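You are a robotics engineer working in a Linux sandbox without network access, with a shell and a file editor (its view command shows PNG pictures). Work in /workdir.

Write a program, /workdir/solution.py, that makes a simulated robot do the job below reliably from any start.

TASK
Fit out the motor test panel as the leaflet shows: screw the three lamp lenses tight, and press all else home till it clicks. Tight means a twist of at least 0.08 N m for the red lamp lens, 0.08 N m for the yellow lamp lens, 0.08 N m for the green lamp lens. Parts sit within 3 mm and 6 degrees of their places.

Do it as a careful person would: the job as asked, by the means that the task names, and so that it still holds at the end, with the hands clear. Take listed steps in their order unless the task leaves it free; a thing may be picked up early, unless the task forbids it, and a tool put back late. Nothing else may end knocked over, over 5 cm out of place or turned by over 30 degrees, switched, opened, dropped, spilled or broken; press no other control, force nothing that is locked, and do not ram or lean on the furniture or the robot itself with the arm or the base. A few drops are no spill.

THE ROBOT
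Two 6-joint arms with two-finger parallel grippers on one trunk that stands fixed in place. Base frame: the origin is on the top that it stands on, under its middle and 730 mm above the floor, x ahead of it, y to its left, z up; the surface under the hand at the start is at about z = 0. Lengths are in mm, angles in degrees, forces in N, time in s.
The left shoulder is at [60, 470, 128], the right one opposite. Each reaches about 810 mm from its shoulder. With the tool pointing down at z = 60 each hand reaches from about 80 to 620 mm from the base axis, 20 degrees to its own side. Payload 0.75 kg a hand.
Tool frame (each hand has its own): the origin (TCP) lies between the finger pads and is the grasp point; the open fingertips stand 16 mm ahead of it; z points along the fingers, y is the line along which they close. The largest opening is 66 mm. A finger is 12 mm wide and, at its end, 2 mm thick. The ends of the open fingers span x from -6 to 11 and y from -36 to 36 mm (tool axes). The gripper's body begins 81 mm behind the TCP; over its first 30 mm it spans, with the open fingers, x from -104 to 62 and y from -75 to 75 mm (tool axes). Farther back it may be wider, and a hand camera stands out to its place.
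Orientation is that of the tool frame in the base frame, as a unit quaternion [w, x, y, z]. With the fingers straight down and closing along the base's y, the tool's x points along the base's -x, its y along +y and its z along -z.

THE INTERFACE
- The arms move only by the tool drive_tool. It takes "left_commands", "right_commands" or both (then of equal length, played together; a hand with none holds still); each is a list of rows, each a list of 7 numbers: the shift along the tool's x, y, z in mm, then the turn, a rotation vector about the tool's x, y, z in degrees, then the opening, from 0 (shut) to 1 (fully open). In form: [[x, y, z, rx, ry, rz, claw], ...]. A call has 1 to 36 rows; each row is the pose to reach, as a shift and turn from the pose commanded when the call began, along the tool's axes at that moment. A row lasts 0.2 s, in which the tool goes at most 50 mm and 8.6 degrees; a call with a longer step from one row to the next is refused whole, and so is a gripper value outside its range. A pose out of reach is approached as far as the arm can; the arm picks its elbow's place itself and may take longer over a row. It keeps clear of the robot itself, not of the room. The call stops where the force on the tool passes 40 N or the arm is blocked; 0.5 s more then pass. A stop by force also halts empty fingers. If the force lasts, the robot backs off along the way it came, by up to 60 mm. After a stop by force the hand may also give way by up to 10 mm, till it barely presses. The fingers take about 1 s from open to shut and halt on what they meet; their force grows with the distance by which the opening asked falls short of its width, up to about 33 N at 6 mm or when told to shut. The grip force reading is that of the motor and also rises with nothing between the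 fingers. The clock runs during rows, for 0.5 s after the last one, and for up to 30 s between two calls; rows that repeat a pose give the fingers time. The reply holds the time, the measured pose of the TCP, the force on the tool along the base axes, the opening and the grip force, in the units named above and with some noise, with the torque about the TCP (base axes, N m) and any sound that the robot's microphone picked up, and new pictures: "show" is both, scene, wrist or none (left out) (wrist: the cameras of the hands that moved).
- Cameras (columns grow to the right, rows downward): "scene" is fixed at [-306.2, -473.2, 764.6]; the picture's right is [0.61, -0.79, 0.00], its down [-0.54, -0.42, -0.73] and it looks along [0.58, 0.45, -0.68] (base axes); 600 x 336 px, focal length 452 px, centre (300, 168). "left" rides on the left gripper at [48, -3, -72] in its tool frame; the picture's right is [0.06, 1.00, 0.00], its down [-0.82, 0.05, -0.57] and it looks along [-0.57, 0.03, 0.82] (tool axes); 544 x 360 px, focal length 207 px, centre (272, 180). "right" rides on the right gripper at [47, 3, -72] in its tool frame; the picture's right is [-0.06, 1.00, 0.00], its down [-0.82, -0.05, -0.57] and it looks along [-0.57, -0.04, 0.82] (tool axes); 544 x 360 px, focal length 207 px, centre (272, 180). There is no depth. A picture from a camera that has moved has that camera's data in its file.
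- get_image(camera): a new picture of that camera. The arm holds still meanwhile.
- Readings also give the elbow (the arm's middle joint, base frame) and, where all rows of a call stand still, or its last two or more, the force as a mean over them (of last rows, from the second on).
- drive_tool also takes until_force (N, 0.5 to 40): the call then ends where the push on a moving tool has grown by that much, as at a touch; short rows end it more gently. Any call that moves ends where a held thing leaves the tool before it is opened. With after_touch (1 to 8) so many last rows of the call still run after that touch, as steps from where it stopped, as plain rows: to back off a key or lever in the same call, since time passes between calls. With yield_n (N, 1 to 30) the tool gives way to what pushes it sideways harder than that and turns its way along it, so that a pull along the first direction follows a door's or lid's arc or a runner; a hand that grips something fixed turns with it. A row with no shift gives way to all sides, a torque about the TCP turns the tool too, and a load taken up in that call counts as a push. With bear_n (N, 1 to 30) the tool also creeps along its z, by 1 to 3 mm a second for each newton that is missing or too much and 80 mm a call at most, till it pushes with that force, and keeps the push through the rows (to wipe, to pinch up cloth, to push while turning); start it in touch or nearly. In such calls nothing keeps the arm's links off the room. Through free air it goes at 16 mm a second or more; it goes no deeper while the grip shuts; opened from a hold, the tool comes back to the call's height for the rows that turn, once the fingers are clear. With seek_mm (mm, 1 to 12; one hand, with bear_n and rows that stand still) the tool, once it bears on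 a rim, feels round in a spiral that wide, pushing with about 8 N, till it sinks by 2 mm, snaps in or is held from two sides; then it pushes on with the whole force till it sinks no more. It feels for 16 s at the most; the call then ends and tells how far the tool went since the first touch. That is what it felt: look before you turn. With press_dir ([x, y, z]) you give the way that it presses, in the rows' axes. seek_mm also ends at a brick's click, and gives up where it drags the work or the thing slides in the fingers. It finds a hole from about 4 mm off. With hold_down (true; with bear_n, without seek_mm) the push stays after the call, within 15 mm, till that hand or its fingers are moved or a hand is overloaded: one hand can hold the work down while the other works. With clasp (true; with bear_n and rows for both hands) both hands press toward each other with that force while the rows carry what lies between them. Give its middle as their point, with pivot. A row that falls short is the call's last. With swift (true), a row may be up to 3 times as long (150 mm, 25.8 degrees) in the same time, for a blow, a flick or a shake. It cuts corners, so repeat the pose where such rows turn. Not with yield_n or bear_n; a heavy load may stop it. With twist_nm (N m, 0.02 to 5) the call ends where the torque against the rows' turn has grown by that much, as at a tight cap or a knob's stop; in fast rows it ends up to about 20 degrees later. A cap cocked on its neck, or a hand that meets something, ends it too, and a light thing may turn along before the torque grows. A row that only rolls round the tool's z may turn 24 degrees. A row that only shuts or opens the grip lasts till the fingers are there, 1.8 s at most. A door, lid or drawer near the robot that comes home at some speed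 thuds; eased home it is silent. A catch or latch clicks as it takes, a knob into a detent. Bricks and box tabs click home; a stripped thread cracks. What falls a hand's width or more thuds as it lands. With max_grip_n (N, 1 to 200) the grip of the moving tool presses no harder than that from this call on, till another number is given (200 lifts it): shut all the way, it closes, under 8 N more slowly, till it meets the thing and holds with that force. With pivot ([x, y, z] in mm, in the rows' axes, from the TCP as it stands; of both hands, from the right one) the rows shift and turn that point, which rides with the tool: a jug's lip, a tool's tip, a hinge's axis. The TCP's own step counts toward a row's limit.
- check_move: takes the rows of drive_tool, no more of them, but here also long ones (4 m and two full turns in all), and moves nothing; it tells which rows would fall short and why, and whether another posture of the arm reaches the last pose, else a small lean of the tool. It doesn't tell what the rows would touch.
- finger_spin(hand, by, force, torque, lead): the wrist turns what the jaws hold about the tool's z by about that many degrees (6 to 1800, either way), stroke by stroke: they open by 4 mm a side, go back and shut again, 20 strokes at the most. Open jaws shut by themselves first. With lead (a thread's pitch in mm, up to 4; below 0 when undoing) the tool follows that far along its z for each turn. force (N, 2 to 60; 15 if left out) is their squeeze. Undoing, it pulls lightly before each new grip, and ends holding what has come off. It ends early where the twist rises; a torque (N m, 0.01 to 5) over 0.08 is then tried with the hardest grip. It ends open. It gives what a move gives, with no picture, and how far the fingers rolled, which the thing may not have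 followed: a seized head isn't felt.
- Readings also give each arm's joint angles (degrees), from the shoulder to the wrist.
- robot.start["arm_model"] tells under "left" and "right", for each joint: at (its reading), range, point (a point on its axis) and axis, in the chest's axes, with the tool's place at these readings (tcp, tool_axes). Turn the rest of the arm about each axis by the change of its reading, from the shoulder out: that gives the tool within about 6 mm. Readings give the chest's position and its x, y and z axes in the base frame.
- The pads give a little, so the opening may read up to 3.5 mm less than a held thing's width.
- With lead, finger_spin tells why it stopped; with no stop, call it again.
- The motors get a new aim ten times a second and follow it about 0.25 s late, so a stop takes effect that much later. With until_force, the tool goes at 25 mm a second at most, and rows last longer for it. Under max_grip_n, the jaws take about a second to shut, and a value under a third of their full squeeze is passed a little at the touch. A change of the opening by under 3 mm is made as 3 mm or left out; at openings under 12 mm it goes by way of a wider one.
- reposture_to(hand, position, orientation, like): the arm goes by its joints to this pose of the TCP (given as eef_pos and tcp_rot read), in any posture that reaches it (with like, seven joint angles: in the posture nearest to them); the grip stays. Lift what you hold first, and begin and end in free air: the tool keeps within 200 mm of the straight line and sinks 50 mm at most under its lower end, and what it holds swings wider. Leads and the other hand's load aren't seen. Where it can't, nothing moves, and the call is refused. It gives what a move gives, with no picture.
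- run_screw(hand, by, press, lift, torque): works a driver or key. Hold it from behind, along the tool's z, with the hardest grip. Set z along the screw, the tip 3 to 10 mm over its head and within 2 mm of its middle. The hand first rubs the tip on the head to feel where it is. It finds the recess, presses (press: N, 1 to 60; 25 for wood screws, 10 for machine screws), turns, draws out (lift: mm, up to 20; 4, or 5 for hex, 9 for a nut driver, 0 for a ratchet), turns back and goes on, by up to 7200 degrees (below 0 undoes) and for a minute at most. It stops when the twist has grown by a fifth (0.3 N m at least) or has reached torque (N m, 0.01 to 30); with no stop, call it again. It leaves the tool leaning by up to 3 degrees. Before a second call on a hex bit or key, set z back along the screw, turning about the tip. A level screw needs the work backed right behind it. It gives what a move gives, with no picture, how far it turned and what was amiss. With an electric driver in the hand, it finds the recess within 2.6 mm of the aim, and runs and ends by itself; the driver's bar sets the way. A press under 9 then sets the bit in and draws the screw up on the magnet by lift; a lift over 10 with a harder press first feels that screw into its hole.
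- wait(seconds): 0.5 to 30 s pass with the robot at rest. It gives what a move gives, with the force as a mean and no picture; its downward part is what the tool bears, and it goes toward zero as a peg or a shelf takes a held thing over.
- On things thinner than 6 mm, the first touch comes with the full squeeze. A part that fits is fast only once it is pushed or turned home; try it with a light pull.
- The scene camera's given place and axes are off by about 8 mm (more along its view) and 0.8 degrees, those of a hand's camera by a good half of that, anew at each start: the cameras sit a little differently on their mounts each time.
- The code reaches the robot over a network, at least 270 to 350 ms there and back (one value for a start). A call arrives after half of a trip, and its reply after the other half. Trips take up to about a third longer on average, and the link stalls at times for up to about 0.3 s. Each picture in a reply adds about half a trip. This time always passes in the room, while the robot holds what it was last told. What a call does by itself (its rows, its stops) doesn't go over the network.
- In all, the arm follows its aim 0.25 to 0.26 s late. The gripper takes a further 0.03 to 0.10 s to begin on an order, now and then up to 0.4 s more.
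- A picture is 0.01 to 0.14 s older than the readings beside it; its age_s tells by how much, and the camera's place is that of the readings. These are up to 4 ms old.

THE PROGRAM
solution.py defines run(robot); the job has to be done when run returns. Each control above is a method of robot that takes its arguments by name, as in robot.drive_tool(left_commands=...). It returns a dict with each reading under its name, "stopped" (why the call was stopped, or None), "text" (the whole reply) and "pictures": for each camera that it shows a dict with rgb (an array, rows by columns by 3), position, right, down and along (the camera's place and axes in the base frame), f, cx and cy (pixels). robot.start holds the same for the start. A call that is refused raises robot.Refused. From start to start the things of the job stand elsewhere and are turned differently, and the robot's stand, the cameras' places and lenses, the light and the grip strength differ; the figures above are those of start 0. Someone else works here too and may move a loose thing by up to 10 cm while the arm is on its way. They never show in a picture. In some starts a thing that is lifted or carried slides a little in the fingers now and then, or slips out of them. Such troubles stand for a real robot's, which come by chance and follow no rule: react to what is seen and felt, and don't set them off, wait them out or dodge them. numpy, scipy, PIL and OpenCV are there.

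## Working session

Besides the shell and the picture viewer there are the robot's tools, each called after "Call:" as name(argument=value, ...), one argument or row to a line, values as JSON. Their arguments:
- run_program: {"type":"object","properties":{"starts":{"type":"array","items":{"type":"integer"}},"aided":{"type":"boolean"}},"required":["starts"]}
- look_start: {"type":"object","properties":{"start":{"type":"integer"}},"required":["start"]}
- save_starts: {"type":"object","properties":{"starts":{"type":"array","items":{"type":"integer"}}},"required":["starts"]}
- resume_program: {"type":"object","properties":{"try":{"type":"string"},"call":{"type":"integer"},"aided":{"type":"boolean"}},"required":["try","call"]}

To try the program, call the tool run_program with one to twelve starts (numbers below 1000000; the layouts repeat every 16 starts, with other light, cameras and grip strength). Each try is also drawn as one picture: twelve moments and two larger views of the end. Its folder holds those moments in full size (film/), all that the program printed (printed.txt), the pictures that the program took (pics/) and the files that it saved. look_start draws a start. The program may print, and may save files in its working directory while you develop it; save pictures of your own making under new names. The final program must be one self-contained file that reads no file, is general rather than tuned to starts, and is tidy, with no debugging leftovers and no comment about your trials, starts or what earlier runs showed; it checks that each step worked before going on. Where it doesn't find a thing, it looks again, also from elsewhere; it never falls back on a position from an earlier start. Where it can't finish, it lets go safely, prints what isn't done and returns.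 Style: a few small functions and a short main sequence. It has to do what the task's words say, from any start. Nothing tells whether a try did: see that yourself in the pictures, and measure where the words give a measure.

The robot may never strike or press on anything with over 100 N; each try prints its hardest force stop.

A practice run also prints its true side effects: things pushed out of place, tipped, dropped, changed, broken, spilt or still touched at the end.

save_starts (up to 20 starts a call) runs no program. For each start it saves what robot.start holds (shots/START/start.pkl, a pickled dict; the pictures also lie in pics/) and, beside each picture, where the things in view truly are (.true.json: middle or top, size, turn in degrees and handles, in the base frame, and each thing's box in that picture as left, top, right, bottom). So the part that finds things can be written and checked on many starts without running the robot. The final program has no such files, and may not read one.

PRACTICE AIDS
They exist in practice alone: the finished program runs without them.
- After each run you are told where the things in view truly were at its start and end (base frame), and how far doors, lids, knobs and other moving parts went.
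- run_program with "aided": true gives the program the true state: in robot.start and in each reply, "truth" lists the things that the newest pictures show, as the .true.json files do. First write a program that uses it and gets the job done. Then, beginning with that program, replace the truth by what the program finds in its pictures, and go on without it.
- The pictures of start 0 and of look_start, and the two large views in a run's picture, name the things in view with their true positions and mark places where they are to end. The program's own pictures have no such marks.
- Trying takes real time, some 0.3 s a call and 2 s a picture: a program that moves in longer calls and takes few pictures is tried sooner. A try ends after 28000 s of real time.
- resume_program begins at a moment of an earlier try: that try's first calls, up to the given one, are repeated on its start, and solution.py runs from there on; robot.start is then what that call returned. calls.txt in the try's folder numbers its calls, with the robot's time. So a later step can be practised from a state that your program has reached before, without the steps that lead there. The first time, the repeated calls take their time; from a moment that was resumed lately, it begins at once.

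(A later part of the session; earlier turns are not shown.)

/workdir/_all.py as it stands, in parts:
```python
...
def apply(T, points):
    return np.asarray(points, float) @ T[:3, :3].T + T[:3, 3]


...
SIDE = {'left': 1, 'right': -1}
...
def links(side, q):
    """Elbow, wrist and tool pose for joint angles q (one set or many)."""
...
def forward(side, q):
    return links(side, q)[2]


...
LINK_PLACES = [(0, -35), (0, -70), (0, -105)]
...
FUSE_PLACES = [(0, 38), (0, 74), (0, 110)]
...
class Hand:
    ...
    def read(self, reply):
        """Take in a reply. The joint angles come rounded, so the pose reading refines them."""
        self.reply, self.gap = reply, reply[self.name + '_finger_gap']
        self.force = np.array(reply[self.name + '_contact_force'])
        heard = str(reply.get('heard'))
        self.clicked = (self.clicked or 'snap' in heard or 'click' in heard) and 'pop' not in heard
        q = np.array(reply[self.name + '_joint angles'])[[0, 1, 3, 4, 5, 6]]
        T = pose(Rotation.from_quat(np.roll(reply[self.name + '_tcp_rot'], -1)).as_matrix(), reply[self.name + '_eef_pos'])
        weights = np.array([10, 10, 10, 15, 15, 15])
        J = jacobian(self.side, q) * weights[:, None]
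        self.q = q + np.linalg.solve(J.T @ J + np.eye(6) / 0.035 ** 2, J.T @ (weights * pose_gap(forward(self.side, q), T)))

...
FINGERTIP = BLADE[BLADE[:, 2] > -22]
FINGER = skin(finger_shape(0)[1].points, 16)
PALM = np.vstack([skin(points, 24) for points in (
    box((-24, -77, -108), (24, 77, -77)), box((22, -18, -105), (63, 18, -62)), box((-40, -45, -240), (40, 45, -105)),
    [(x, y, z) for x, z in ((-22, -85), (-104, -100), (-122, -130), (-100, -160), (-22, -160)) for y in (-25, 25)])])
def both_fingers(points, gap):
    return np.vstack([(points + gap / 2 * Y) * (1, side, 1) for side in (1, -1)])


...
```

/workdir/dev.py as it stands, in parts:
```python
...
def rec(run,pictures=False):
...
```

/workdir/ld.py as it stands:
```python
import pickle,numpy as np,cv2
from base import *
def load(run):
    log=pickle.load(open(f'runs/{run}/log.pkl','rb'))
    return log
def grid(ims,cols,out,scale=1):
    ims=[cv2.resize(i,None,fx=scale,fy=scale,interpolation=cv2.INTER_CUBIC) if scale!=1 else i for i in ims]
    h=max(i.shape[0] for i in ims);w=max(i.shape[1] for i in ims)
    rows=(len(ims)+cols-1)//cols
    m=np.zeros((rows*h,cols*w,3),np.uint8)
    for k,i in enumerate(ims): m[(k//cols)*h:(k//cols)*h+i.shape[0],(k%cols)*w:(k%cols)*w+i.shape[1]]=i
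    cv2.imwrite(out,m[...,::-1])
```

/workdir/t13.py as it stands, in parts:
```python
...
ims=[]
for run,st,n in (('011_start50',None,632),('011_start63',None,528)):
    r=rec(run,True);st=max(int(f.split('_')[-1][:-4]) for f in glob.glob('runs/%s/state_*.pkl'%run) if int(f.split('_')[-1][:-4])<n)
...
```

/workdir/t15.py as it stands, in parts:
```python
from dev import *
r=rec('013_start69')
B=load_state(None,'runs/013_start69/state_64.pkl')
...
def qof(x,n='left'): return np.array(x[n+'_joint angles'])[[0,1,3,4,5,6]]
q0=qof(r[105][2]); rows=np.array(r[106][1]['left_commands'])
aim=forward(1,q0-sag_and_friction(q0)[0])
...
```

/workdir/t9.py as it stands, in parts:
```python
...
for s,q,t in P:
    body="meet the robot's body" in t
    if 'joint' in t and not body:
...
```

```bash
cd /workdir; cat > t16.py <<'E'
from dev import *
def dist(side,q,gap):
    T=forward(side,q)
    out=[]
    for pts in (both_fingers(np.vstack([FINGERTIP,FINGER]),gap),PALM):
        P=apply(T,pts); d=[]
        for cx,cy,r,top in [(0,0,60,400)]+[(60,side*470,r,top) for r,top in ((116,20),(106,142),(78,200))]:
            dd=np.hypot(np.maximum(np.hypot(P[:,0]-cx,P[:,1]-cy)-r,0),np.maximum(P[:,2]-top,0)); k=dd.argmin(); d.append((dd[k],pts[k],P[k]))
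        out.append(min(d,key=lambda x:x[0]))
    return out
for run in ['007_start2','009_start34','009_start36','011_start50','011_start61','013_start66','013_start69']:
    r=rec(run)
    for i,(n,a,x) in enumerate(r):
        if "robot's body" in x.get('text',''):
            h='left' if 'left_commands' in a else 'right'
            q=np.array(x[h+'_joint angles'])[[0,1,3,4,5,6]]
            d=dist(SIDE[h],q,x[h+'_finger_gap'])
            e,w,T=links(SIDE[h],q)
            print(run,i,h,q,'F %.0f'%d[0][0],'P %.0f'%d[1][0],d[1][1].round(0),d[1][2].round(0),'wrist',w.round(0),x['text'][x['text'].index("robot's body")+13:][:36].replace('\n',' '))
E
python3 t16.py
```

```text
007_start2 34 left [ 14.9 -26.9 149.9   1.1  56.9 110.1] F 9 P 0 [-24.  77. -77.] [144. 441. 136.] wrist [223. 427. 259.]  short by 9.0 mm and 0.0 degrees) ri
007_start2 66 left [ -4.4 -23.4 144.1   7.3  74.6  25. ] F 0 P 18 [ 63.  18. -62.] [158. 448. 160.] wrist [253. 485. 274.]  short by 6.0 mm and 3.0 degrees) ri
009_start34 194 left [ 65.4 -10.7 138.9 -21.9  85.4 -28.3] F 15 P 28 [ 24. -77. -77.] [103. 363. 169.] wrist [159. 253. 248.]  short by 24.0 mm and 0.0 degrees) r
009_start34 205 left [ 65.5 -10.1 138.8 -22.1  85.2 -27.9] F 16 P 27 [ 24. -77. -77.] [104. 362. 167.] wrist [160. 251. 246.]  short by 24.0 mm and 0.0 degrees) r
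009_start34 215 left [ 64.9  -7.2 140.6 -21.8  78.6 -28.4] F 19 P 12 [ 24. -77. -77.] [107. 362. 145.] wrist [162. 253. 227.]  short by 5.0 mm and 3.0 degrees) ri
009_start34 226 left [ 65.6 -10.  138.9 -22.3  85.3 -27.7] F 15 P 27 [ 24. -77. -77.] [104. 362. 166.] wrist [159. 251. 245.]  short by 23.0 mm and 0.0 degrees) r
009_start34 236 left [ 65.4  -9.8 138.8 -22.1  85.1 -27.8] F 16 P 26 [ 24. -77. -77.] [104. 362. 166.] wrist [160. 251. 245.]  short by 23.0 mm and 0.0 degrees) r
009_start34 246 left [ 65.2  -8.9 139.5 -22.1  83.4 -27.4] F 16 P 20 [ 24. -77. -77.] [105. 362. 159.] wrist [161. 252. 238.]  short by 15.0 mm and 0.0 degrees) r
009_start34 257 left [ 65.5 -10.  138.9 -22.   84.9 -27.7] F 16 P 26 [ 24. -77. -77.] [104. 362. 166.] wrist [160. 252. 245.]  short by 22.0 mm and 0.0 degrees) r
009_start34 267 left [ 65.7  -8.1 139.3 -22.2  83.5 -26.5] F 17 P 20 [ 24. -77. -77.] [104. 360. 157.] wrist [160. 249. 236.]  short by 13.0 mm and 0.0 degrees) r
009_start34 278 left [ 65.4  -8.7 139.2 -22.4  84.  -27.4] F 17 P 22 [ 24. -77. -77.] [105. 361. 160.] wrist [161. 250. 239.]  short by 16.0 mm and 0.0 degrees) r
009_start34 289 left [ 64.8 -10.5 139.1 -21.8  84.4 -28.2] F 16 P 26 [ 24. -77. -77.] [105. 363. 166.] wrist [161. 254. 247.]  short by 21.0 mm and 0.0 degrees) r
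009_start34 299 left [ 65.5 -10.  138.9 -22.2  85.3 -28.2] F 15 P 27 [ 24. -77. -77.] [104. 363. 167.] wrist [160. 252. 245.]  short by 23.0 mm and 0.0 degrees) r
009_start34 316 left [ 65.7 -10.  138.7 -21.9  85.4 -27.8] F 16 P 28 [ 24. -77. -77.] [103. 361. 167.] wrist [159. 251. 246.]  short by 23.0 mm and 0.0 degrees) r
009_start34 326 left [ 65.   -8.5 139.2 -22.4  83.6 -27.5] F 18 P 21 [ 24. -77. -77.] [106. 361. 159.] wrist [162. 251. 238.]  short by 17.0 mm and 0.0 degrees) r
009_start34 338 left [ 65.9  -8.9 138.6 -22.3  85.3 -27.4] F 17 P 26 [ 24. -77. -77.] [104. 360. 165.] wrist [159. 248. 242.]  short by 20.0 mm and 0.0 degrees) r
009_start34 349 left [ 65.7 -10.4 139.2 -22.1  84.9 -27.8] F 14 P 26 [ 24. -77. -77.] [103. 363. 166.] wrist [158. 253. 246.]  short by 21.0 mm and 0.0 degrees) r
009_start34 360 left [ 65.5 -10.1 139.  -22.4  85.3 -27.7] F 15 P 26 [ 24. -77. -77.] [104. 363. 166.] wrist [159. 252. 245.]  short by 23.0 mm and 0.0 degrees) r
009_start34 370 left [ 62.5  -6.7 140.1 -21.4  79.7 -25.6] F 19 P 15 [ 24. -77. -77.] [109. 360. 145.] wrist [172. 255. 227.]  short by 4.0 mm and 4.0 degrees) ri
009_start34 380 left [ 64.9  -7.9 139.7 -22.5  82.3 -27.2] F 18 P 17 [ 24. -77. -77.] [107. 362. 154.] wrist [162. 251. 233.]  short by 10.0 mm and 0.0 degrees) r
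009_start34 391 left [ 65.5 -10.3 138.8 -22.   85.2 -28.1] F 16 P 28 [ 24. -77. -77.] [104. 362. 167.] wrist [159. 252. 247.]  short by 23.0 mm and 0.0 degrees) r
009_start34 401 left [ 65.3  -9.9 138.8 -22.1  85.1 -27.8] F 16 P 27 [ 24. -77. -77.] [104. 362. 166.] wrist [161. 251. 245.]  short by 23.0 mm and 0.0 degrees) r
009_start34 411 left [ 65.7  -9.5 138.8 -22.2  85.1 -27.4] F 16 P 26 [ 24. -77. -77.] [104. 361. 165.] wrist [159. 250. 244.]  short by 21.0 mm and 0.0 degrees) r
009_start34 421 left [ 65.6 -10.  138.9 -22.1  84.9 -27.8] F 16 P 26 [ 24. -77. -77.] [104. 362. 166.] wrist [159. 251. 245.]  short by 22.0 mm and 0.0 degrees) r
009_start34 427 left [ 65.5  -9.7 138.7 -22.1  85.5 -27.8] F 16 P 27 [ 24. -77. -77.] [104. 361. 167.] wrist [160. 250. 245.]  short by 24.0 mm and 0.0 degrees) r
009_start36 462 right [-35.2  -5.2 137.8  21.3  87.5  27.8] F 8 P 27 [ 24. -77. -77.] [ 155. -547.  163.] wrist [ 267. -616.  229.]  short by 18.0 mm and 0.0 degrees) r
009_start36 469 right [-30.1  -4.1 137.8  17.6  82.3  27.3] F 14 P 25 [ 24. -77. -77.] [ 164. -548.  150.] wrist [ 280. -598.  224.]  short by 4.0 mm and 2.0 degrees) ri
009_start36 475 right [-31.7  -5.8 138.8  18.4  80.8  29.7] F 12 P 20 [ 24. -77. -77.] [ 160. -544.  151.] wrist [ 271. -601.  228.]  short by 7.0 mm and 4.0 degrees) ri
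009_start36 481 right [-34.1  -6.9 136.7  19.9  89.5  30.2] F 10 P 37 [ 24. -77. -77.] [ 156. -546.  175.] wrist [ 270. -612.  241.]  short by 27.0 mm and 0.0 degrees) r
011_start50 259 left [ 65.6  -9.8 139.  -22.3  84.7 -27.8] F 16 P 25 [ 24. -77. -77.] [104. 362. 165.] wrist [159. 251. 244.]  short by 20.0 mm and 0.0 degrees) r
011_start61 275 right [ 64.9 -11.7 138.2 -18.4  84.2 -23.9] F 8 P 31 [ 24.  77. -77.] [  96. -351.  167.] wrist [ 161. -254.  255.]  short by 22.0 mm and 0.0 degrees) r
011_start61 322 right [ 67.4  -5.2 136.1 -20.3  88.8 -20.3] F 14 P 34 [ 24.  77. -77.] [  95. -341.  162.] wrist [ 159. -231.  236.]  short by 23.0 mm and 0.0 degrees) r
013_start66 163 left [ 66.4  -9.1 138.7 -22.4  85.5 -27.4] F 16 P 26 [ 24. -77. -77.] [103. 360. 165.] wrist [157. 248. 242.]  short by 23.0 mm and 0.0 degrees) r
013_start66 169 left [ 66.3  -6.5 139.7 -22.6  82.7 154.1] F 24 P 16 [-24.  77. -77.] [103. 360. 151.] wrist [158. 247. 227.]  short by 3.0 mm and 0.0 degrees) ri
013_start69 67 left [-25.6  -7.1 136.9  14.4  86.9  12.1] F 13 P 35 [ 63.  18. -62.] [181. 494. 172.] wrist [288. 579. 241.]  short by 3.0 mm and 4.0 degrees) ri
013_start69 74 left [-37.3  -9.3 136.7  13.3  84.3  14.1] F 21 P 36 [ 63.  18. -62.] [176. 520. 171.] wrist [258. 621. 251.]  short by 7.0 mm and 6.0 degrees) ri
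013_start69 80 left [-24.3 -14.4 139.2   9.2  81.5 -86.9] F 1 P 26 [ 24. -77. -77.] [156. 511. 186.] wrist [269. 564. 262.]  short by 0.0 mm and 6.0 degrees) ri
013_start69 87 left [-37.6 -12.4 137.6  17.7  86.6  24.1] F 8 P 37 [ 24.  77. -77.] [145. 560. 174.] wrist [249. 616. 261.]  short by 13.0 mm and 0.0 degrees) r
013_start69 94 left [ -37.6   -8.3  136.4   13.9   86.4 -111.3] F 14 P 40 [ 24. -77. -77.] [148. 561. 176.] wrist [259. 624. 248.]  short by 1.0 mm and 3.0 degrees) ri
```

```bash
cd /workdir; cat > t17.py <<'E'
from dev import *
pts0=np.vstack([FINGERTIP,FINGER])
import glob
out=[]
for run in sorted(glob.glob('runs/01[13]_*'))+sorted(glob.glob('runs/009_*')):
    try: r=rec(run[5:])
    except Exception as e: continue
    for i,(n,a,x) in enumerate(r):
        if n!='drive_tool': continue
        h='left' if 'left_commands' in a else 'right'; side=SIDE[h]
        q=np.array(x[h+'_joint angles'])[[0,1,3,4,5,6]]
        T=forward(side,q)
        if np.hypot(T[0,3]-60,T[1,3]-side*470)>230: continue
        res=[]
        for pts in (both_fingers(pts0,x[h+'_finger_gap']),PALM):
            P=apply(T,pts); dd=np.min([np.hypot(np.maximum(np.hypot(P[:,0]-60,P[:,1]-side*470)-r_,0),np.maximum(P[:,2]-top,0)) for r_,top in ((116,20),(106,142),(78,200))],0)
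            k=dd.argmin(); res.append((dd[k],pts[k],P[k]))
        bad="robot's body" in x['text']
        out.append((bad,run[5:],i,res,q,T))
pickle.dump(out,open('cache/body.pkl','wb'))
for bad,run,i,res,q,T in sorted(out,key=lambda o:o[3][0][0])[:70]:
    if run=='009_start34' and bad and i>230: continue
    P=res[0][2]
    print('BAD' if bad else '   ',run,i,'F %.0f'%res[0][0],res[0][1].round(0),'az %.0f z %.0f'%(np.degrees(np.arctan2(abs(P[1])-470,P[0]-60)),P[2]),'P %.0f'%res[1][0],q.round(0),'tcp r %.0f z %.0f'%(np.hypot(T[0,3]-60,abs(T[1,3])-470),T[2,3]))
E
python3 t17.py
```

```text
    013_start66 93 F 1 [ 28.  61. -60.] az -78 z 85 P 0 [ 65. -20. 154.  -2.  48. -41.] tcp r 164 z 24
    013_start66 94 F 1 [ 28.  61. -60.] az -78 z 85 P 0 [ 65. -20. 154.  -2.  48. -41.] tcp r 165 z 25
BAD 013_start69 80 F 1 [ 27. -56. -40.] az 23 z 143 P 26 [-24. -14. 139.   9.  82. -87.] tcp r 146 z 85
    013_start66 91 F 2 [ 28.  61. -60.] az -77 z 140 P 8 [ 65. -30. 147.  -2.  64. -42.] tcp r 166 z 80
    013_start66 92 F 2 [ 28.  61. -60.] az -77 z 107 P 0 [ 65. -24. 151.  -2.  54. -42.] tcp r 167 z 47
    013_start71 147 F 5 [ 27.  48. -40.] az -5 z 60 P 2 [  6. -11. 150.   9.  54.  31.] tcp r 153 z 12
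    013_start66 96 F 5 [ 28.  53. -60.] az -74 z 140 P 6 [ 65. -30. 147.  -2.  64. -41.] tcp r 164 z 79
    013_start66 95 F 5 [ 28.  53. -60.] az -74 z 86 P 0 [ 65. -20. 154.  -2.  48. -41.] tcp r 164 z 25
    013_start71 145 F 6 [ 27.  48. -40.] az -5 z 113 P 8 [  6. -20. 145.   8.  68.  35.] tcp r 154 z 65
    009_start34 142 F 6 [ 28.  61. -60.] az -78 z 108 P 3 [ 66. -24. 150.  -2.  55. -41.] tcp r 169 z 47
    013_start71 146 F 6 [ 27.  48. -40.] az -5 z 81 P 4 [  6. -15. 148.   8.  60.  33.] tcp r 155 z 33
    009_start34 143 F 6 [ 28.  61. -60.] az -78 z 86 P 3 [ 66. -19. 153.  -2.  48. -41.] tcp r 170 z 25
    009_start34 141 F 7 [ 28.  61. -60.] az -79 z 140 P 11 [ 66. -28. 146.  -2.  63. -40.] tcp r 170 z 79
    011_start61 328 F 7 [ 27.  57. -40.] az -58 z 115 P 19 [ 66.  -6. 140. -20.  81. -21.] tcp r 153 z 68
    011_start61 333 F 7 [ 9. 28. 11.] az -42 z 11 P 20 [ 66.   5. 142. -21.  69. -16.] tcp r 154 z 14
    011_start61 334 F 8 [ 9. 28. 11.] az -42 z 11 P 21 [ 66.   5. 142. -21.  69. -16.] tcp r 154 z 14
    011_start61 335 F 8 [ 9. 28. 11.] az -42 z 11 P 21 [ 66.   5. 142. -21.  69. -16.] tcp r 154 z 14
    009_start34 1208 F 8 [ 28.  57. -60.] az -42 z 88 P 1 [ 32. -18. 152.  -0.  49. -46.] tcp r 170 z 25
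    011_start61 329 F 8 [ 27.  57. -40.] az -58 z 83 P 19 [ 66.   1. 142. -21.  74. -18.] tcp r 154 z 36
BAD 013_start69 87 F 8 [ 27.  56. -40.] az 32 z 146 P 37 [-38. -12. 138.  18.  87.  24.] tcp r 152 z 99
    011_start61 331 F 8 [ 9. 28. 11.] az -42 z 11 P 21 [ 66.   5. 142. -21.  69. -16.] tcp r 155 z 14
    011_start61 332 F 8 [ 9. 28. 11.] az -42 z 11 P 21 [ 66.   5. 142. -21.  69. -16.] tcp r 155 z 14
    011_start61 330 F 8 [ 9. 28. 11.] az -42 z 11 P 21 [ 66.   5. 142. -21.  69. -16.] tcp r 155 z 14
BAD 011_start61 275 F 8 [ 27.  57. -40.] az -59 z 139 P 31 [ 65. -12. 138. -18.  84. -24.] tcp r 156 z 92
    009_start34 1209 F 8 [ 28.  57. -60.] az -42 z 88 P 2 [ 32. -18. 152.  -0.  49. -46.] tcp r 170 z 25
BAD 009_start36 462 F 8 [ 27. -54. -40.] az 22 z 137 P 27 [-35.  -5. 138.  21.  88.  28.] tcp r 152 z 86
    009_start34 1207 F 8 [ 28.  57. -60.] az -42 z 110 P 2 [ 33. -22. 150.  -1.  56. -46.] tcp r 170 z 47
    009_start34 1210 F 9 [ 28.  57. -60.] az -42 z 88 P 2 [ 32. -18. 152.  -0.  49. -46.] tcp r 171 z 25
    009_start34 1211 F 9 [ 28.  57. -60.] az -42 z 88 P 3 [ 32. -18. 152.  -0.  49. -46.] tcp r 172 z 26
    009_start34 1212 F 9 [ 28.  57. -60.] az -42 z 88 P 3 [ 32. -18. 152.  -0.  49. -46.] tcp r 172 z 26
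    009_start34 1206 F 9 [ 28.  57. -60.] az -42 z 143 P 17 [ 33. -27. 145.  -1.  64. -46.] tcp r 172 z 81
    009_start34 1213 F 9 [ 28.  57. -60.] az -42 z 88 P 3 [ 32. -18. 152.  -0.  49. -46.] tcp r 172 z 26
    013_start71 148 F 10 [ 27.  39. -40.] az -8 z 59 P 2 [  6. -11. 150.   9.  54.  31.] tcp r 153 z 12
    009_start34 145 F 10 [ 28.  52. -60.] az -74 z 141 P 10 [ 66. -29. 146.  -2.  64. -41.] tcp r 169 z 81
    009_start37 73 F 10 [ 8. 23. 16.] az 15 z 23 P 33 [-41.   8. 138.  20.  77.  15.] tcp r 154 z 28
    009_start37 74 F 10 [ 8. 23. 16.] az 15 z 23 P 33 [-41.   8. 138.  20.  77.  15.] tcp r 154 z 28
    009_start37 75 F 10 [ 8. 23. 16.] az 15 z 23 P 33 [-41.   8. 138.  20.  77.  15.] tcp r 154 z 28
    009_start37 70 F 10 [ 8. 23. 16.] az 15 z 23 P 33 [-41.   8. 138.  20.  77.  15.] tcp r 154 z 28
    009_start37 71 F 10 [ 8. 23. 16.] az 15 z 23 P 33 [-41.   8. 138.  20.  77.  15.] tcp r 155 z 28
    009_start37 72 F 10 [ 8. 23. 16.] az 15 z 23 P 33 [-41.   8. 138.  20.  77.  15.] tcp r 155 z 28
BAD 009_start36 481 F 10 [ 27. -54. -40.] az 22 z 148 P 37 [-34.  -7. 137.  20.  90.  30.] tcp r 151 z 96
    013_start71 149 F 10 [ 27.  39. -40.] az -8 z 113 P 8 [  6. -21. 145.   8.  68.  35.] tcp r 154 z 66
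    009_start34 144 F 11 [ 28.  52. -60.] az -75 z 86 P 3 [ 66. -19. 153.  -2.  48. -41.] tcp r 170 z 25
    013_start69 96 F 11 [  9. -27.  11.] az 21 z 142 P 56 [ -38.  -14.  131.   14.   99. -109.] tcp r 147 z 142
    009_start34 1215 F 11 [ 28.  49. -60.] az -39 z 142 P 14 [ 32. -28. 146.  -1.  64. -45.] tcp r 168 z 80
    013_start69 82 F 12 [  9. -27.  11.] az 11 z 142 P 50 [-24. -20. 132.   9.  94. -85.] tcp r 148 z 140
    011_start61 41 F 12 [  8. -26.  16.] az -87 z 9 P 40 [ 98.  12. 135. -13.  76. -13.] tcp r 156 z 14
BAD 009_start36 475 F 12 [ 27. -54. -40.] az 22 z 122 P 20 [-32.  -6. 139.  18.  81.  30.] tcp r 157 z 69
    009_start39 141 F 12 [ 27.  43. -40.] az -5 z 80 P 7 [  5. -14. 148.   8.  60.  32.] tcp r 157 z 33
    009_start39 140 F 13 [ 27.  43. -40.] az -5 z 114 P 11 [  5. -20. 144.   7.  68.  35.] tcp r 158 z 66
BAD 013_start69 67 F 13 [ 9. 27. 11.] az 12 z 81 P 35 [-26.  -7. 137.  14.  87.  12.] tcp r 146 z 86
    009_start39 142 F 13 [ 27.  43. -40.] az -5 z 60 P 8 [  5. -10. 150.   9.  54.  31.] tcp r 158 z 13
    009_start34 426 F 13 [-20. -62. -56.] az -35 z 147 P 27 [  48.  -30.  145.    1.   65. -133.] tcp r 175 z 92
    009_start34 348 F 13 [-20. -62. -56.] az -36 z 147 P 26 [  48.  -30.  145.    1.   65. -132.] tcp r 175 z 92
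BAD 011_start61 322 F 14 [ 27.  57. -40.] az -60 z 138 P 34 [ 67.  -5. 136. -20.  89. -20.] tcp r 156 z 91
    013_start69 103 F 14 [ 8. 23. 16.] az 18 z 24 P 45 [-43.  13. 135.  20.  81.  13.] tcp r 158 z 28
    011_start61 336 F 14 [ 27.  48. -40.] az -56 z 61 P 21 [ 66.   5. 142. -21.  69. -16.] tcp r 154 z 14
BAD 013_start69 94 F 14 [  9. -27.  11.] az 22 z 88 P 40 [ -38.   -8.  136.   14.   86. -111.] tcp r 150 z 88
BAD 009_start36 469 F 14 [ 27. -54. -40.] az 23 z 121 P 25 [-30.  -4. 138.  18.  82.  27.] tcp r 156 z 69
    009_start33 55 F 14 [-20. -57. -32.] az -19 z 142 P 23 [ 17. -30. 141.  -3.  70. -98.] tcp r 179 z 109
BAD 009_start34 194 F 15 [ 27. -43. -40.] az -47 z 142 P 28 [ 65. -11. 139. -22.  85. -28.] tcp r 156 z 93
    009_start34 1214 F 15 [ 28.  49. -60.] az -38 z 88 P 3 [ 32. -18. 152.  -0.  49. -46.] tcp r 172 z 26
    013_start69 89 F 15 [ 9. 27. 11.] az 16 z 147 P 52 [-38. -18. 132.  18.  98.  27.] tcp r 150 z 150
    009_start39 143 F 15 [ 27.  40. -40.] az -6 z 60 P 8 [  5. -10. 150.   9.  54.  31.] tcp r 158 z 13
    011_start48 72 F 15 [ 27. -66. -40.] az -9 z 154 P 27 [ 32. -33. 143.  -2.  71.  35.] tcp r 165 z 111
    009_start37 68 F 15 [ 27.  56. -40.] az 35 z 131 P 34 [-41.  -2. 136.  20.  89.  19.] tcp r 153 z 84
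BAD 009_start34 226 F 15 [ 27. -43. -40.] az -47 z 140 P 27 [ 66. -10. 139. -22.  85. -28.] tcp r 157 z 92
```

```bash
cd /workdir; cat > a10.py <<'E'
from dev import *
import glob
PL={'black capacitor':[(72,105)],'white capacitor':[(72,45)],'orange relay':[(72,-35)],'blue timer':[(72,-100)],'fuse cover':[(0,74)],'fuse':FUSE_PLACES,'link':LINK_PLACES,'red lamp':[(-72,75)],'yellow lamp':[(-72,0)],'green lamp':[(-72,-75)]}
for run in sorted(sum([glob.glob('runs/%s*'%a) for a in sys.argv[1:]],[])):
    r=rec(run[5:]); last={}
    for n,a,x in r:
        for t in x.get('truth') or []: last[t['name']]=t
    if run==sorted(glob.glob('runs/%s*'%sys.argv[1]))[0] and 0: print(list(last))
    p=[t for k,t in last.items() if 'panel' in k][0]
    s=''
    for k,t in last.items():
        key=next((q for q in PL if q in k),None)
        if not key or 'board' in k or 'holder' in k: continue
        d=np.array(t['centre'][:2])-p['centre'][:2]
        off=min(np.linalg.norm(d-q) for q in np.array(PL[key]))
        tilt=t.get('tilt',0); tilt=abs(90-tilt) if key=='fuse' else tilt
        s+=' %s:%.0f/%.0f/%d'%(key[:3],off,t['centre'][2],tilt)
    print(run[5:],p['yaw'],s)
E
python3 a10.py 013 011 009
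```

```text
009_start32 -90.0  fus:0/48/82 fus:0/54/0 bla:1/62/0 whi:0/58/0 lin:0/49/0 ora:1/62/1 blu:0/63/0 red:0/50/0 yel:0/50/0 gre:0/50/0
009_start33 -80.0  fus:8/48/87 fus:13/54/0 bla:23/62/1 whi:15/58/0 lin:6/49/0 ora:14/62/2 blu:21/63/1 red:18/50/0 yel:12/50/0 gre:49/45/0
009_start34 -90.0  fus:1/48/88 fus:0/54/0 bla:1/62/1 whi:1/58/0 lin:0/49/0 ora:1/61/1 blu:1/63/1 red:1/51/0 yel:0/50/0 gre:0/50/0
009_start35 -80.0  fus:13/48/83 fus:13/54/0 bla:24/62/1 whi:15/58/0 lin:7/49/0 ora:14/61/1 blu:21/63/3 red:18/50/0 yel:13/50/0 gre:25/45/0
009_start36 -92.0  fus:2/48/82 fus:3/54/0 bla:3/62/2 whi:2/58/0 lin:2/50/0 ora:3/62/1 blu:4/63/1 red:3/51/0 yel:57/45/0 gre:69/45/0
009_start37 -91.0  fus:1/48/89 fus:2/54/0 bla:2/64/4 whi:1/58/0 lin:411/7/90 ora:2/62/2 blu:287/40/0 red:3/50/0 yel:2/50/0 gre:2/50/0
009_start38 -83.0  fus:116/16/45 fus:470/22/0 bla:16/62/2 whi:11/58/0 lin:237/7/90 ora:9/62/2 blu:16/63/1 red:13/50/0 yel:9/50/0 gre:25/45/0
009_start39 -87.0  fus:5/48/88 fus:4/54/0 bla:8/63/3 whi:5/58/0 lin:1/49/0 ora:4/61/0 blu:6/63/1 red:5/50/0 yel:3/50/0 gre:5/50/0
011_start48 -90.0  fus:1/49/88 fus:0/54/0 bla:0/62/0 whi:0/58/0 lin:0/49/0 ora:1/62/2 blu:1/63/2 red:0/50/0 yel:0/50/0 gre:0/50/0
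011_start50 -91.0  fus:0/48/85 fus:1/54/0 bla:1/62/1 whi:1/58/0 lin:1/49/0 ora:1/62/1 blu:2/63/0 red:1/50/0 yel:1/50/0 gre:1/50/0
011_start56 -90.0  fus:0/49/90 fus:0/54/0 bla:0/62/0 whi:0/58/0 lin:0/49/0 ora:0/61/0 blu:1/63/1 red:0/50/0 yel:0/50/0 gre:0/50/0
011_start57 -90.0  fus:0/48/46 fus:0/54/0 bla:0/62/1 whi:0/58/0 lin:0/49/0 ora:0/61/0 blu:0/63/0 red:0/50/0 yel:0/50/0 gre:0/50/0
011_start58 -90.0  fus:263/48/89 fus:263/54/0 bla:263/62/1 whi:263/58/0 lin:263/49/0 ora:264/62/2 blu:264/63/1 red:263/50/0 yel:263/50/0 gre:263/50/0
011_start59 -90.0  fus:1/48/89 fus:0/54/0 bla:1/63/3 whi:0/58/0 lin:0/49/0 ora:0/62/1 blu:0/63/1 red:0/50/0 yel:0/50/0 gre:0/50/0
011_start60 -90.0  fus:1/48/88 fus:0/54/0 bla:1/62/1 whi:0/58/0 lin:0/49/0 ora:0/61/0 blu:0/63/1 red:0/50/0 yel:0/50/0 gre:0/50/0
011_start61 -89.0  fus:2/48/90 fus:1/54/0 bla:2/63/1 whi:1/58/0 lin:1/49/0 ora:1/61/1 blu:2/63/2 red:1/50/0 yel:1/50/0 gre:1/50/0
011_start62 -90.0  fus:0/48/83 fus:0/54/0 bla:0/62/0 whi:0/58/0 lin:325/15/180 ora:1/62/2 blu:1/63/2 red:0/50/0 yel:0/50/0 gre:0/50/0
011_start63 -90.0  fus:0/48/79 fus:0/54/0 bla:0/62/1 whi:0/58/0 lin:0/49/0 ora:1/61/1 blu:0/63/1 red:0/50/0 yel:0/50/0 gre:0/50/0
013_start64 -90.0  fus:1/48/83 fus:0/54/0 bla:0/62/0 whi:0/58/0 lin:0/49/0 ora:1/62/2 blu:0/63/1 red:0/50/0 yel:0/50/0 gre:0/50/0
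013_start65 -90.0  fus:0/49/89 fus:0/54/0 bla:1/63/3 whi:0/58/0 lin:0/49/0 ora:1/62/2 blu:0/63/0 red:0/50/0 yel:0/50/0 gre:0/50/0
013_start66 -90.0  fus:0/48/87 fus:0/54/0 bla:0/62/0 whi:0/58/0 lin:0/49/0 ora:0/61/0 blu:0/63/0 red:0/50/0 yel:0/50/0 gre:0/50/0
013_start67 -90.0  fus:1/48/86 fus:0/54/0 bla:0/62/0 whi:0/58/0 lin:0/49/0 ora:0/61/0 blu:0/63/0 red:0/50/0 yel:0/50/0 gre:0/50/0
013_start68 -90.0  fus:1/48/89 fus:0/54/0 bla:1/62/0 whi:0/58/0 lin:0/49/0 ora:1/62/1 blu:0/63/0 red:0/50/0 yel:0/50/0 gre:0/50/0
013_start69 -90.0  fus:1/48/86 fus:0/54/0 bla:3/64/6 whi:0/58/0 lin:0/49/0 ora:1/62/2 blu:0/63/0 red:0/50/0 yel:0/50/0 gre:0/50/0
013_start70 -90.0  fus:1/48/89 fus:0/54/0 bla:0/62/1 whi:0/58/0 lin:0/49/0 ora:1/62/2 blu:0/63/1 red:0/50/0 yel:0/50/0 gre:0/50/0
013_start71 -90.0  fus:1/48/87 fus:0/54/0 bla:1/63/3 whi:0/58/0 lin:0/49/0 ora:1/62/1 blu:0/63/0 red:0/50/0 yel:0/50/0 gre:0/50/0
013_start78 -90.0  fus:0/48/86 fus:0/54/0 bla:0/62/0 whi:0/58/0 lin:0/49/0 ora:0/62/1 blu:1/63/1 red:0/50/0 yel:0/50/0 gre:0/50/0
013_start79 -90.0  fus:0/48/85 fus:0/54/0 bla:1/63/3 whi:0/58/0 lin:0/49/0 ora:0/61/0 blu:0/63/1 red:0/50/0 yel:0/50/0 gre:0/50/0
```

```bash
cd /workdir; cat runs/01[0-3]*/notes.txt | grep -o "heard: .*" | cut -c1-60 | sort | uniq -c | sort -rn; grep "heard: .*pop" runs/*/notes.txt | cut -c1-200; grep "heard: .*thud" runs/013*/notes.txt | cut -c1-200
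```

```text
    250 heard: snap
      1 heard: thud | stopped in row 5 (left hand): the held thing l
      1 heard: snap | stopped in row 3 (left hand): the force on the
runs/009_start32/notes.txt:290 772s > drive_tool heard: pop
runs/009_start36/notes.txt:511 1302s > drive_tool heard: pop
runs/009_start36/notes.txt:515 1315s > drive_tool heard: pop
runs/009_start36/notes.txt:599 1542s > drive_tool heard: pop | stopped in row 7 (right hand): the force on the tool passed its limit at 40 N (the readings are from after the stop); the commanded pose 
```

```bash
cd /workdir; cat a7.py; python3 a7.py 013_start64 013_start65 013_start66 013_start67 013_start68 013_start69 013_start70 013_start71 013_start78 013_start79 | grep -i fuse | grep -v cover | cut -c1-200
```

```text
from dev import *
import re
def vec(s): return np.array(s.split(),float)
rows={}
for run in sys.argv[1:]:
    r=rec(run);cur=None;d=[]
    for l in open('runs/%s/notes.txt'%run):
        if '   find' in l: continue
        w=l.split();i=int(w[0]);v=re.findall(r'\[([^\]]*)\]',l)
        if 'stopped in row' in l and run[:3]=='009': break
        if w[2]=='locate': cur=l.split('locate ')[1].split(' 0.')[0].split(' 1.')[0];d=np.zeros(6)
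        if w[2]=='in': d=d+vec(v[0]);last=vec(v[1])-vec(v[0])
        if w[2]=='SLID': d=d+last
        if w[2]=='deliver': lean=w[-2]
        if w[2]=='panel': pan=vec(v[0])
        if w[2]=='above':
            x=r[i][2];T=x['truth'];p=[t for y in r for t in y[2].get('truth',[]) if t['name']=='test panel'][0]['centre']
            kind=[k for k in LEAFLET_ORDER if k.name==cur][0]
            h='left' if 'left_commands' in r[i][1] else 'right'
            c=[t for t in T if t['name']==cur.replace('fuse','cartridge fuse' if cur=='fuse' else 'fuse')]
            if not c: continue
            t=min(c,key=lambda t:np.linalg.norm(np.array(t['centre'])-x[h+'_eef_pos']))
            c=np.array(t['centre'])-(p[0],p[1],0)
            e=min((c-apply(s,kind.shape.middle)-vec(v[0])[:3] for s in kind.seats),key=np.linalg.norm)
            R=Rotation.from_quat(np.roll(x[h+'_tcp_rot'],-1)).as_matrix()
            rows.setdefault(cur,[]).append('%s %4d %s lean %5s err %s tool-frame %s inhand %s pan %s yaw %s tilt %s'%(run[-2:],i,h[0],lean,e.round(1),(e@R).round(1),d[[0,2,4]].round(1),pan.round(1),t['yaw'],t['tilt']))
for k,v in rows.items(): print(k);print('\n'.join(v))
fuse
```

```bash
cd /workdir; python3 a7.py 013_start64 013_start65 013_start66 013_start67 013_start68 013_start69 013_start70 013_start71 013_start78 013_start79 > v/a7.txt; awk '/^fuse$/{f=1;next} /^[a-z]/{f=0} f' v/a7.txt | cut -c1-170
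```

```text
64  173 l lean  1.66 err [-0.2 -0.9 -0.7] tool-frame [-0.2  0.9  0.7] inhand [-0.1  0.   1.4] pan [-0.2 -0.4  0.3] yaw -90.0 tilt 2
64  198 l lean  7.03 err [-0.2 -0.4 -0.1] tool-frame [ 0.2 -0.4  0.2] inhand [-0.7  0.   5.3] pan [-0.2  0.3  0.1] yaw -90.0 tilt 8
64  225 l lean  7.92 err [ 1.2  0.1 -1.8] tool-frame [-1.2  0.3  1.8] inhand [-0.2  0.1  3.1] pan [0.3 0.2 0.2] yaw 89.0 tilt 155
64  261 l lean  3.54 err [ 0.8  0.1 -1.3] tool-frame [-0.8  0.   1.3] inhand [-0.4  0.1  4.2] pan [-0.3  0.4 -0.4] yaw 89.0 tilt 158
64  300 l lean  4.01 err [ 1.1  0.5 -2. ] tool-frame [-1.1  0.7  1.9] inhand [0.2 0.2 0.4] pan [-0.1  0.2 -0.4] yaw 90.0 tilt 154
65  141 l lean 20.09 err [ 1.  -0.1  1. ] tool-frame [ 1.3  0.2 -0.6] inhand [-0.2 -0.   1. ] pan [-0.5 -0.4  0.2] yaw -89.0 tilt 1
65  158 l lean  1.25 err [ 1.9 -0.5 -2.2] tool-frame [-1.8 -0.8  2.2] inhand [ 0.2  0.1 -0. ] pan [-0.2  0.5  0. ] yaw 91.0 tilt 16
65  191 l lean  2.27 err [ 0.8 -0.2 -0.7] tool-frame [-0.8 -0.3  0.7] inhand [-0.2 -0.1  0.4] pan [ 0.   0.1 -0.1] yaw 89.0 tilt 3
66  135 l lean  4.98 err [-0.2 -0.1  0.5] tool-frame [ 0.2 -0.2 -0.5] inhand [-0.2 -0.1 -0.1] pan [0.2 0.2 0.2] yaw 90.0 tilt 4
66  152 l lean 41.07 err [-0.4 -0.7  0.3] tool-frame [-0.3  0.7 -0.4] inhand [ 0.1  0.  -0.8] pan [-0.5  0.  -0.2] yaw -89.0 tilt 9
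66  198 l lean  5.92 err [-0.1 -0.5 -0.3] tool-frame [ 0.1 -0.5  0.3] inhand [-0.   0.1  2.2] pan [-0.2  0.4 -0. ] yaw -90.0 tilt 2
67  125 l lean  4.40 err [ 0.2 -0.4 -1.4] tool-frame [-0.3 -0.5  1.3] inhand [-0.2 -0.2 -0.9] pan [-0.1  0.1 -0.1] yaw 90.0 tilt 4
67  142 l lean  6.20 err [ 0.4  0.  -0.3] tool-frame [-0.3  0.1  0.3] inhand [-0.3  0.1  3.6] pan [-0.   0.1 -0.1] yaw 89.0 tilt 4
67  158 l lean  4.49 err [-0.2  0.5 -1.2] tool-frame [0.1 0.5 1.2] inhand [-0.1 -0.   0.8] pan [-0.3  0.2 -0.5] yaw 90.0 tilt 4
68  169 l lean  4.38 err [ 0.1 -0.1 -2. ] tool-frame [-0.1  0.1  2. ] inhand [ 0.8  0.2 -2.3] pan [-0.3 -0.2 -0.1] yaw -91.0 tilt 4
68  202 l lean  1.69 err [ 0.1  0.3 -0.7] tool-frame [-0.1  0.4  0.7] inhand [0.3 0.2 0.6] pan [-0.2 -0.2  0. ] yaw -91.0 tilt 1
68  240 l lean  6.56 err [ 0.4 -0.3 -1.9] tool-frame [-0.3 -0.   1.9] inhand [-0.4 -0.1  1.1] pan [-0.2 -0.1  0.1] yaw -90.0 tilt 7
68  270 l lean  4.28 err [ 0.2 -0.2 -0.4] tool-frame [0.2 0.2 0.5] inhand [-0.2 -0.1  0.2] pan [-0.1 -0.4  0.2] yaw -90.0 tilt 5
68  308 l lean  3.75 err [ 0.4  0.5 -0.7] tool-frame [-0.4  0.5  0.6] inhand [ 0.1 -0.  -0.9] pan [-0.   0.3  0.2] yaw -89.0 tilt 7
68  346 l lean  3.52 err [ 0.3  0.1 -0.9] tool-frame [-0.3  0.1  0.9] inhand [0.  0.  0.1] pan [-0.2  0.1  0.1] yaw -92.0 tilt 2
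68  384 l lean  3.28 err [ 0.3  0.1 -1.6] tool-frame [-0.2  0.2  1.5] inhand [0.2 0.1 0.1] pan [-0.1  0.1  0.2] yaw -89.0 tilt 3
68  423 l lean  2.60 err [-0.4 -0.5 -0.8] tool-frame [-0.4  0.5  0.8] inhand [-0.2  0.2  3.4] pan [-0.5 -0.1 -0.1] yaw 91.0 tilt 3
68  463 l lean 19.97 err [ 0.7 -0.5 -1.6] tool-frame [-1.1 -0.3  1.4] inhand [-0.3 -0.   1.9] pan [-0.1  0.1  0.3] yaw 90.0 tilt 4
68  490 l lean  4.17 err [ 0.2  0.3 -0.6] tool-frame [ 0.2 -0.3  0.7] inhand [-0.1 -0.1 -0.1] pan [-0.5 -0.2 -0. ] yaw 89.0 tilt 4
68  529 l lean 21.33 err [ 0.4  0.2 -1.2] tool-frame [0.  0.3 1.3] inhand [0.3 0.2 0.8] pan [ 0.1  0.  -0. ] yaw 90.0 tilt 1
69  211 l lean  3.58 err [-0.6 -0.5 -0.4] tool-frame [-0.6  0.5  0.4] inhand [-0.2 -0.2  0. ] pan [-0.2 -0.4  0.2] yaw 90.0 tilt 4
69  235 l lean  1.35 err [-0.1  0.1 -0.8] tool-frame [-0.1 -0.1  0.8] inhand [0.  0.1 1.8] pan [-0.4 -0.4  0.1] yaw -88.0 tilt 78
69  257 l lean  5.40 err [-0.   0.5 -1. ] tool-frame [-0.   0.6  1. ] inhand [ 0.3  0.  -0.9] pan [-0.1  0.1 -0. ] yaw -90.0 tilt 6
70  140 l lean  1.28 err [ 0.2  0.2 -3.2] tool-frame [ 0.1 -0.2  3.2] inhand [-0.  -0.1 -0.5] pan [-0.3 -0.4 -0. ] yaw 90.0 tilt 2
70  157 l lean  4.70 err [ 0.9 -0.2  0.1] tool-frame [ 0.9  0.2 -0.1] inhand [-0.2 -0.1  0.2] pan [-0.4  0.1 -0.1] yaw -90.0 tilt 5
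70  177 l lean  2.34 err [-0.2 -0.6 -0.3] tool-frame [ 0.2 -0.6  0.3] inhand [-0.1 -0.1 -0. ] pan [ 0.   0.1 -0.3] yaw -89.0 tilt 1
71  134 l lean  6.94 err [-0.1 -0.2 -0.3] tool-frame [-0.1  0.2  0.3] inhand [-0.1  0.   1.3] pan [-0.3 -0.6 -0.1] yaw 91.0 tilt 6
71  154 l lean 20.17 err [ 0.2  0.5 -0.8] tool-frame [-0.2 -0.6  0.7] inhand [-0.2 -0.2  0.4] pan [-0.1 -0.6  0.2] yaw 90.0 tilt 4
71  189 l lean  2.48 err [0.6 0.6 0.4] tool-frame [ 0.6 -0.6 -0.3] inhand [-0.2 -0.1  0.3] pan [-0.8 -0.4  0. ] yaw 90.0 tilt 177
78  150 l lean  2.95 err [ 0.8 -0.1 -2.6] tool-frame [-0.8 -0.   2.5] inhand [ 0.  -0.  -0.6] pan [-0.1 -0.1  0.1] yaw 89.0 tilt 3
78  197 l lean  6.20 err [ 0.7 -0.  -0. ] tool-frame [-0.7 -0.   0.1] inhand [-0.5  0.1  6. ] pan [-0.2  0.1 -0.3] yaw 89.0 tilt 5
78  220 l lean 19.84 err [ 0.2 -0.9  0.1] tool-frame [ 0.2  0.9 -0. ] inhand [-0.1  0.1  0.7] pan [-0.3 -0.3  0.1] yaw 91.0 tilt 3
78  241 l lean  6.24 err [ 0.3 -0.5 -1.7] tool-frame [0.2 0.7 1.6] inhand [0.  0.1 0.8] pan [-0.8 -0.3 -0.5] yaw 90.0 tilt 6
79  122 l lean  3.85 err [ 0.6 -0.2 -1.4] tool-frame [-0.6 -0.3  1.4] inhand [-0.3 -0.   1.7] pan [-0.1  0.1 -0. ] yaw 90.0 tilt 172
79  140 l lean 19.63 err [-0.3 -0.3  0.1] tool-frame [ 0.3 -0.3  0. ] inhand [-0.3 -0.2 -0.1] pan [-0.7  0.  -0. ] yaw -90.0 tilt 5
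79  172 l lean  4.74 err [-0.5  0.1 -1.1] tool-frame [-0.4 -0.2  1.1] inhand [-0.1  0.   1.1] pan [-0.8 -0.5 -0.1] yaw -90.0 tilt 20
```

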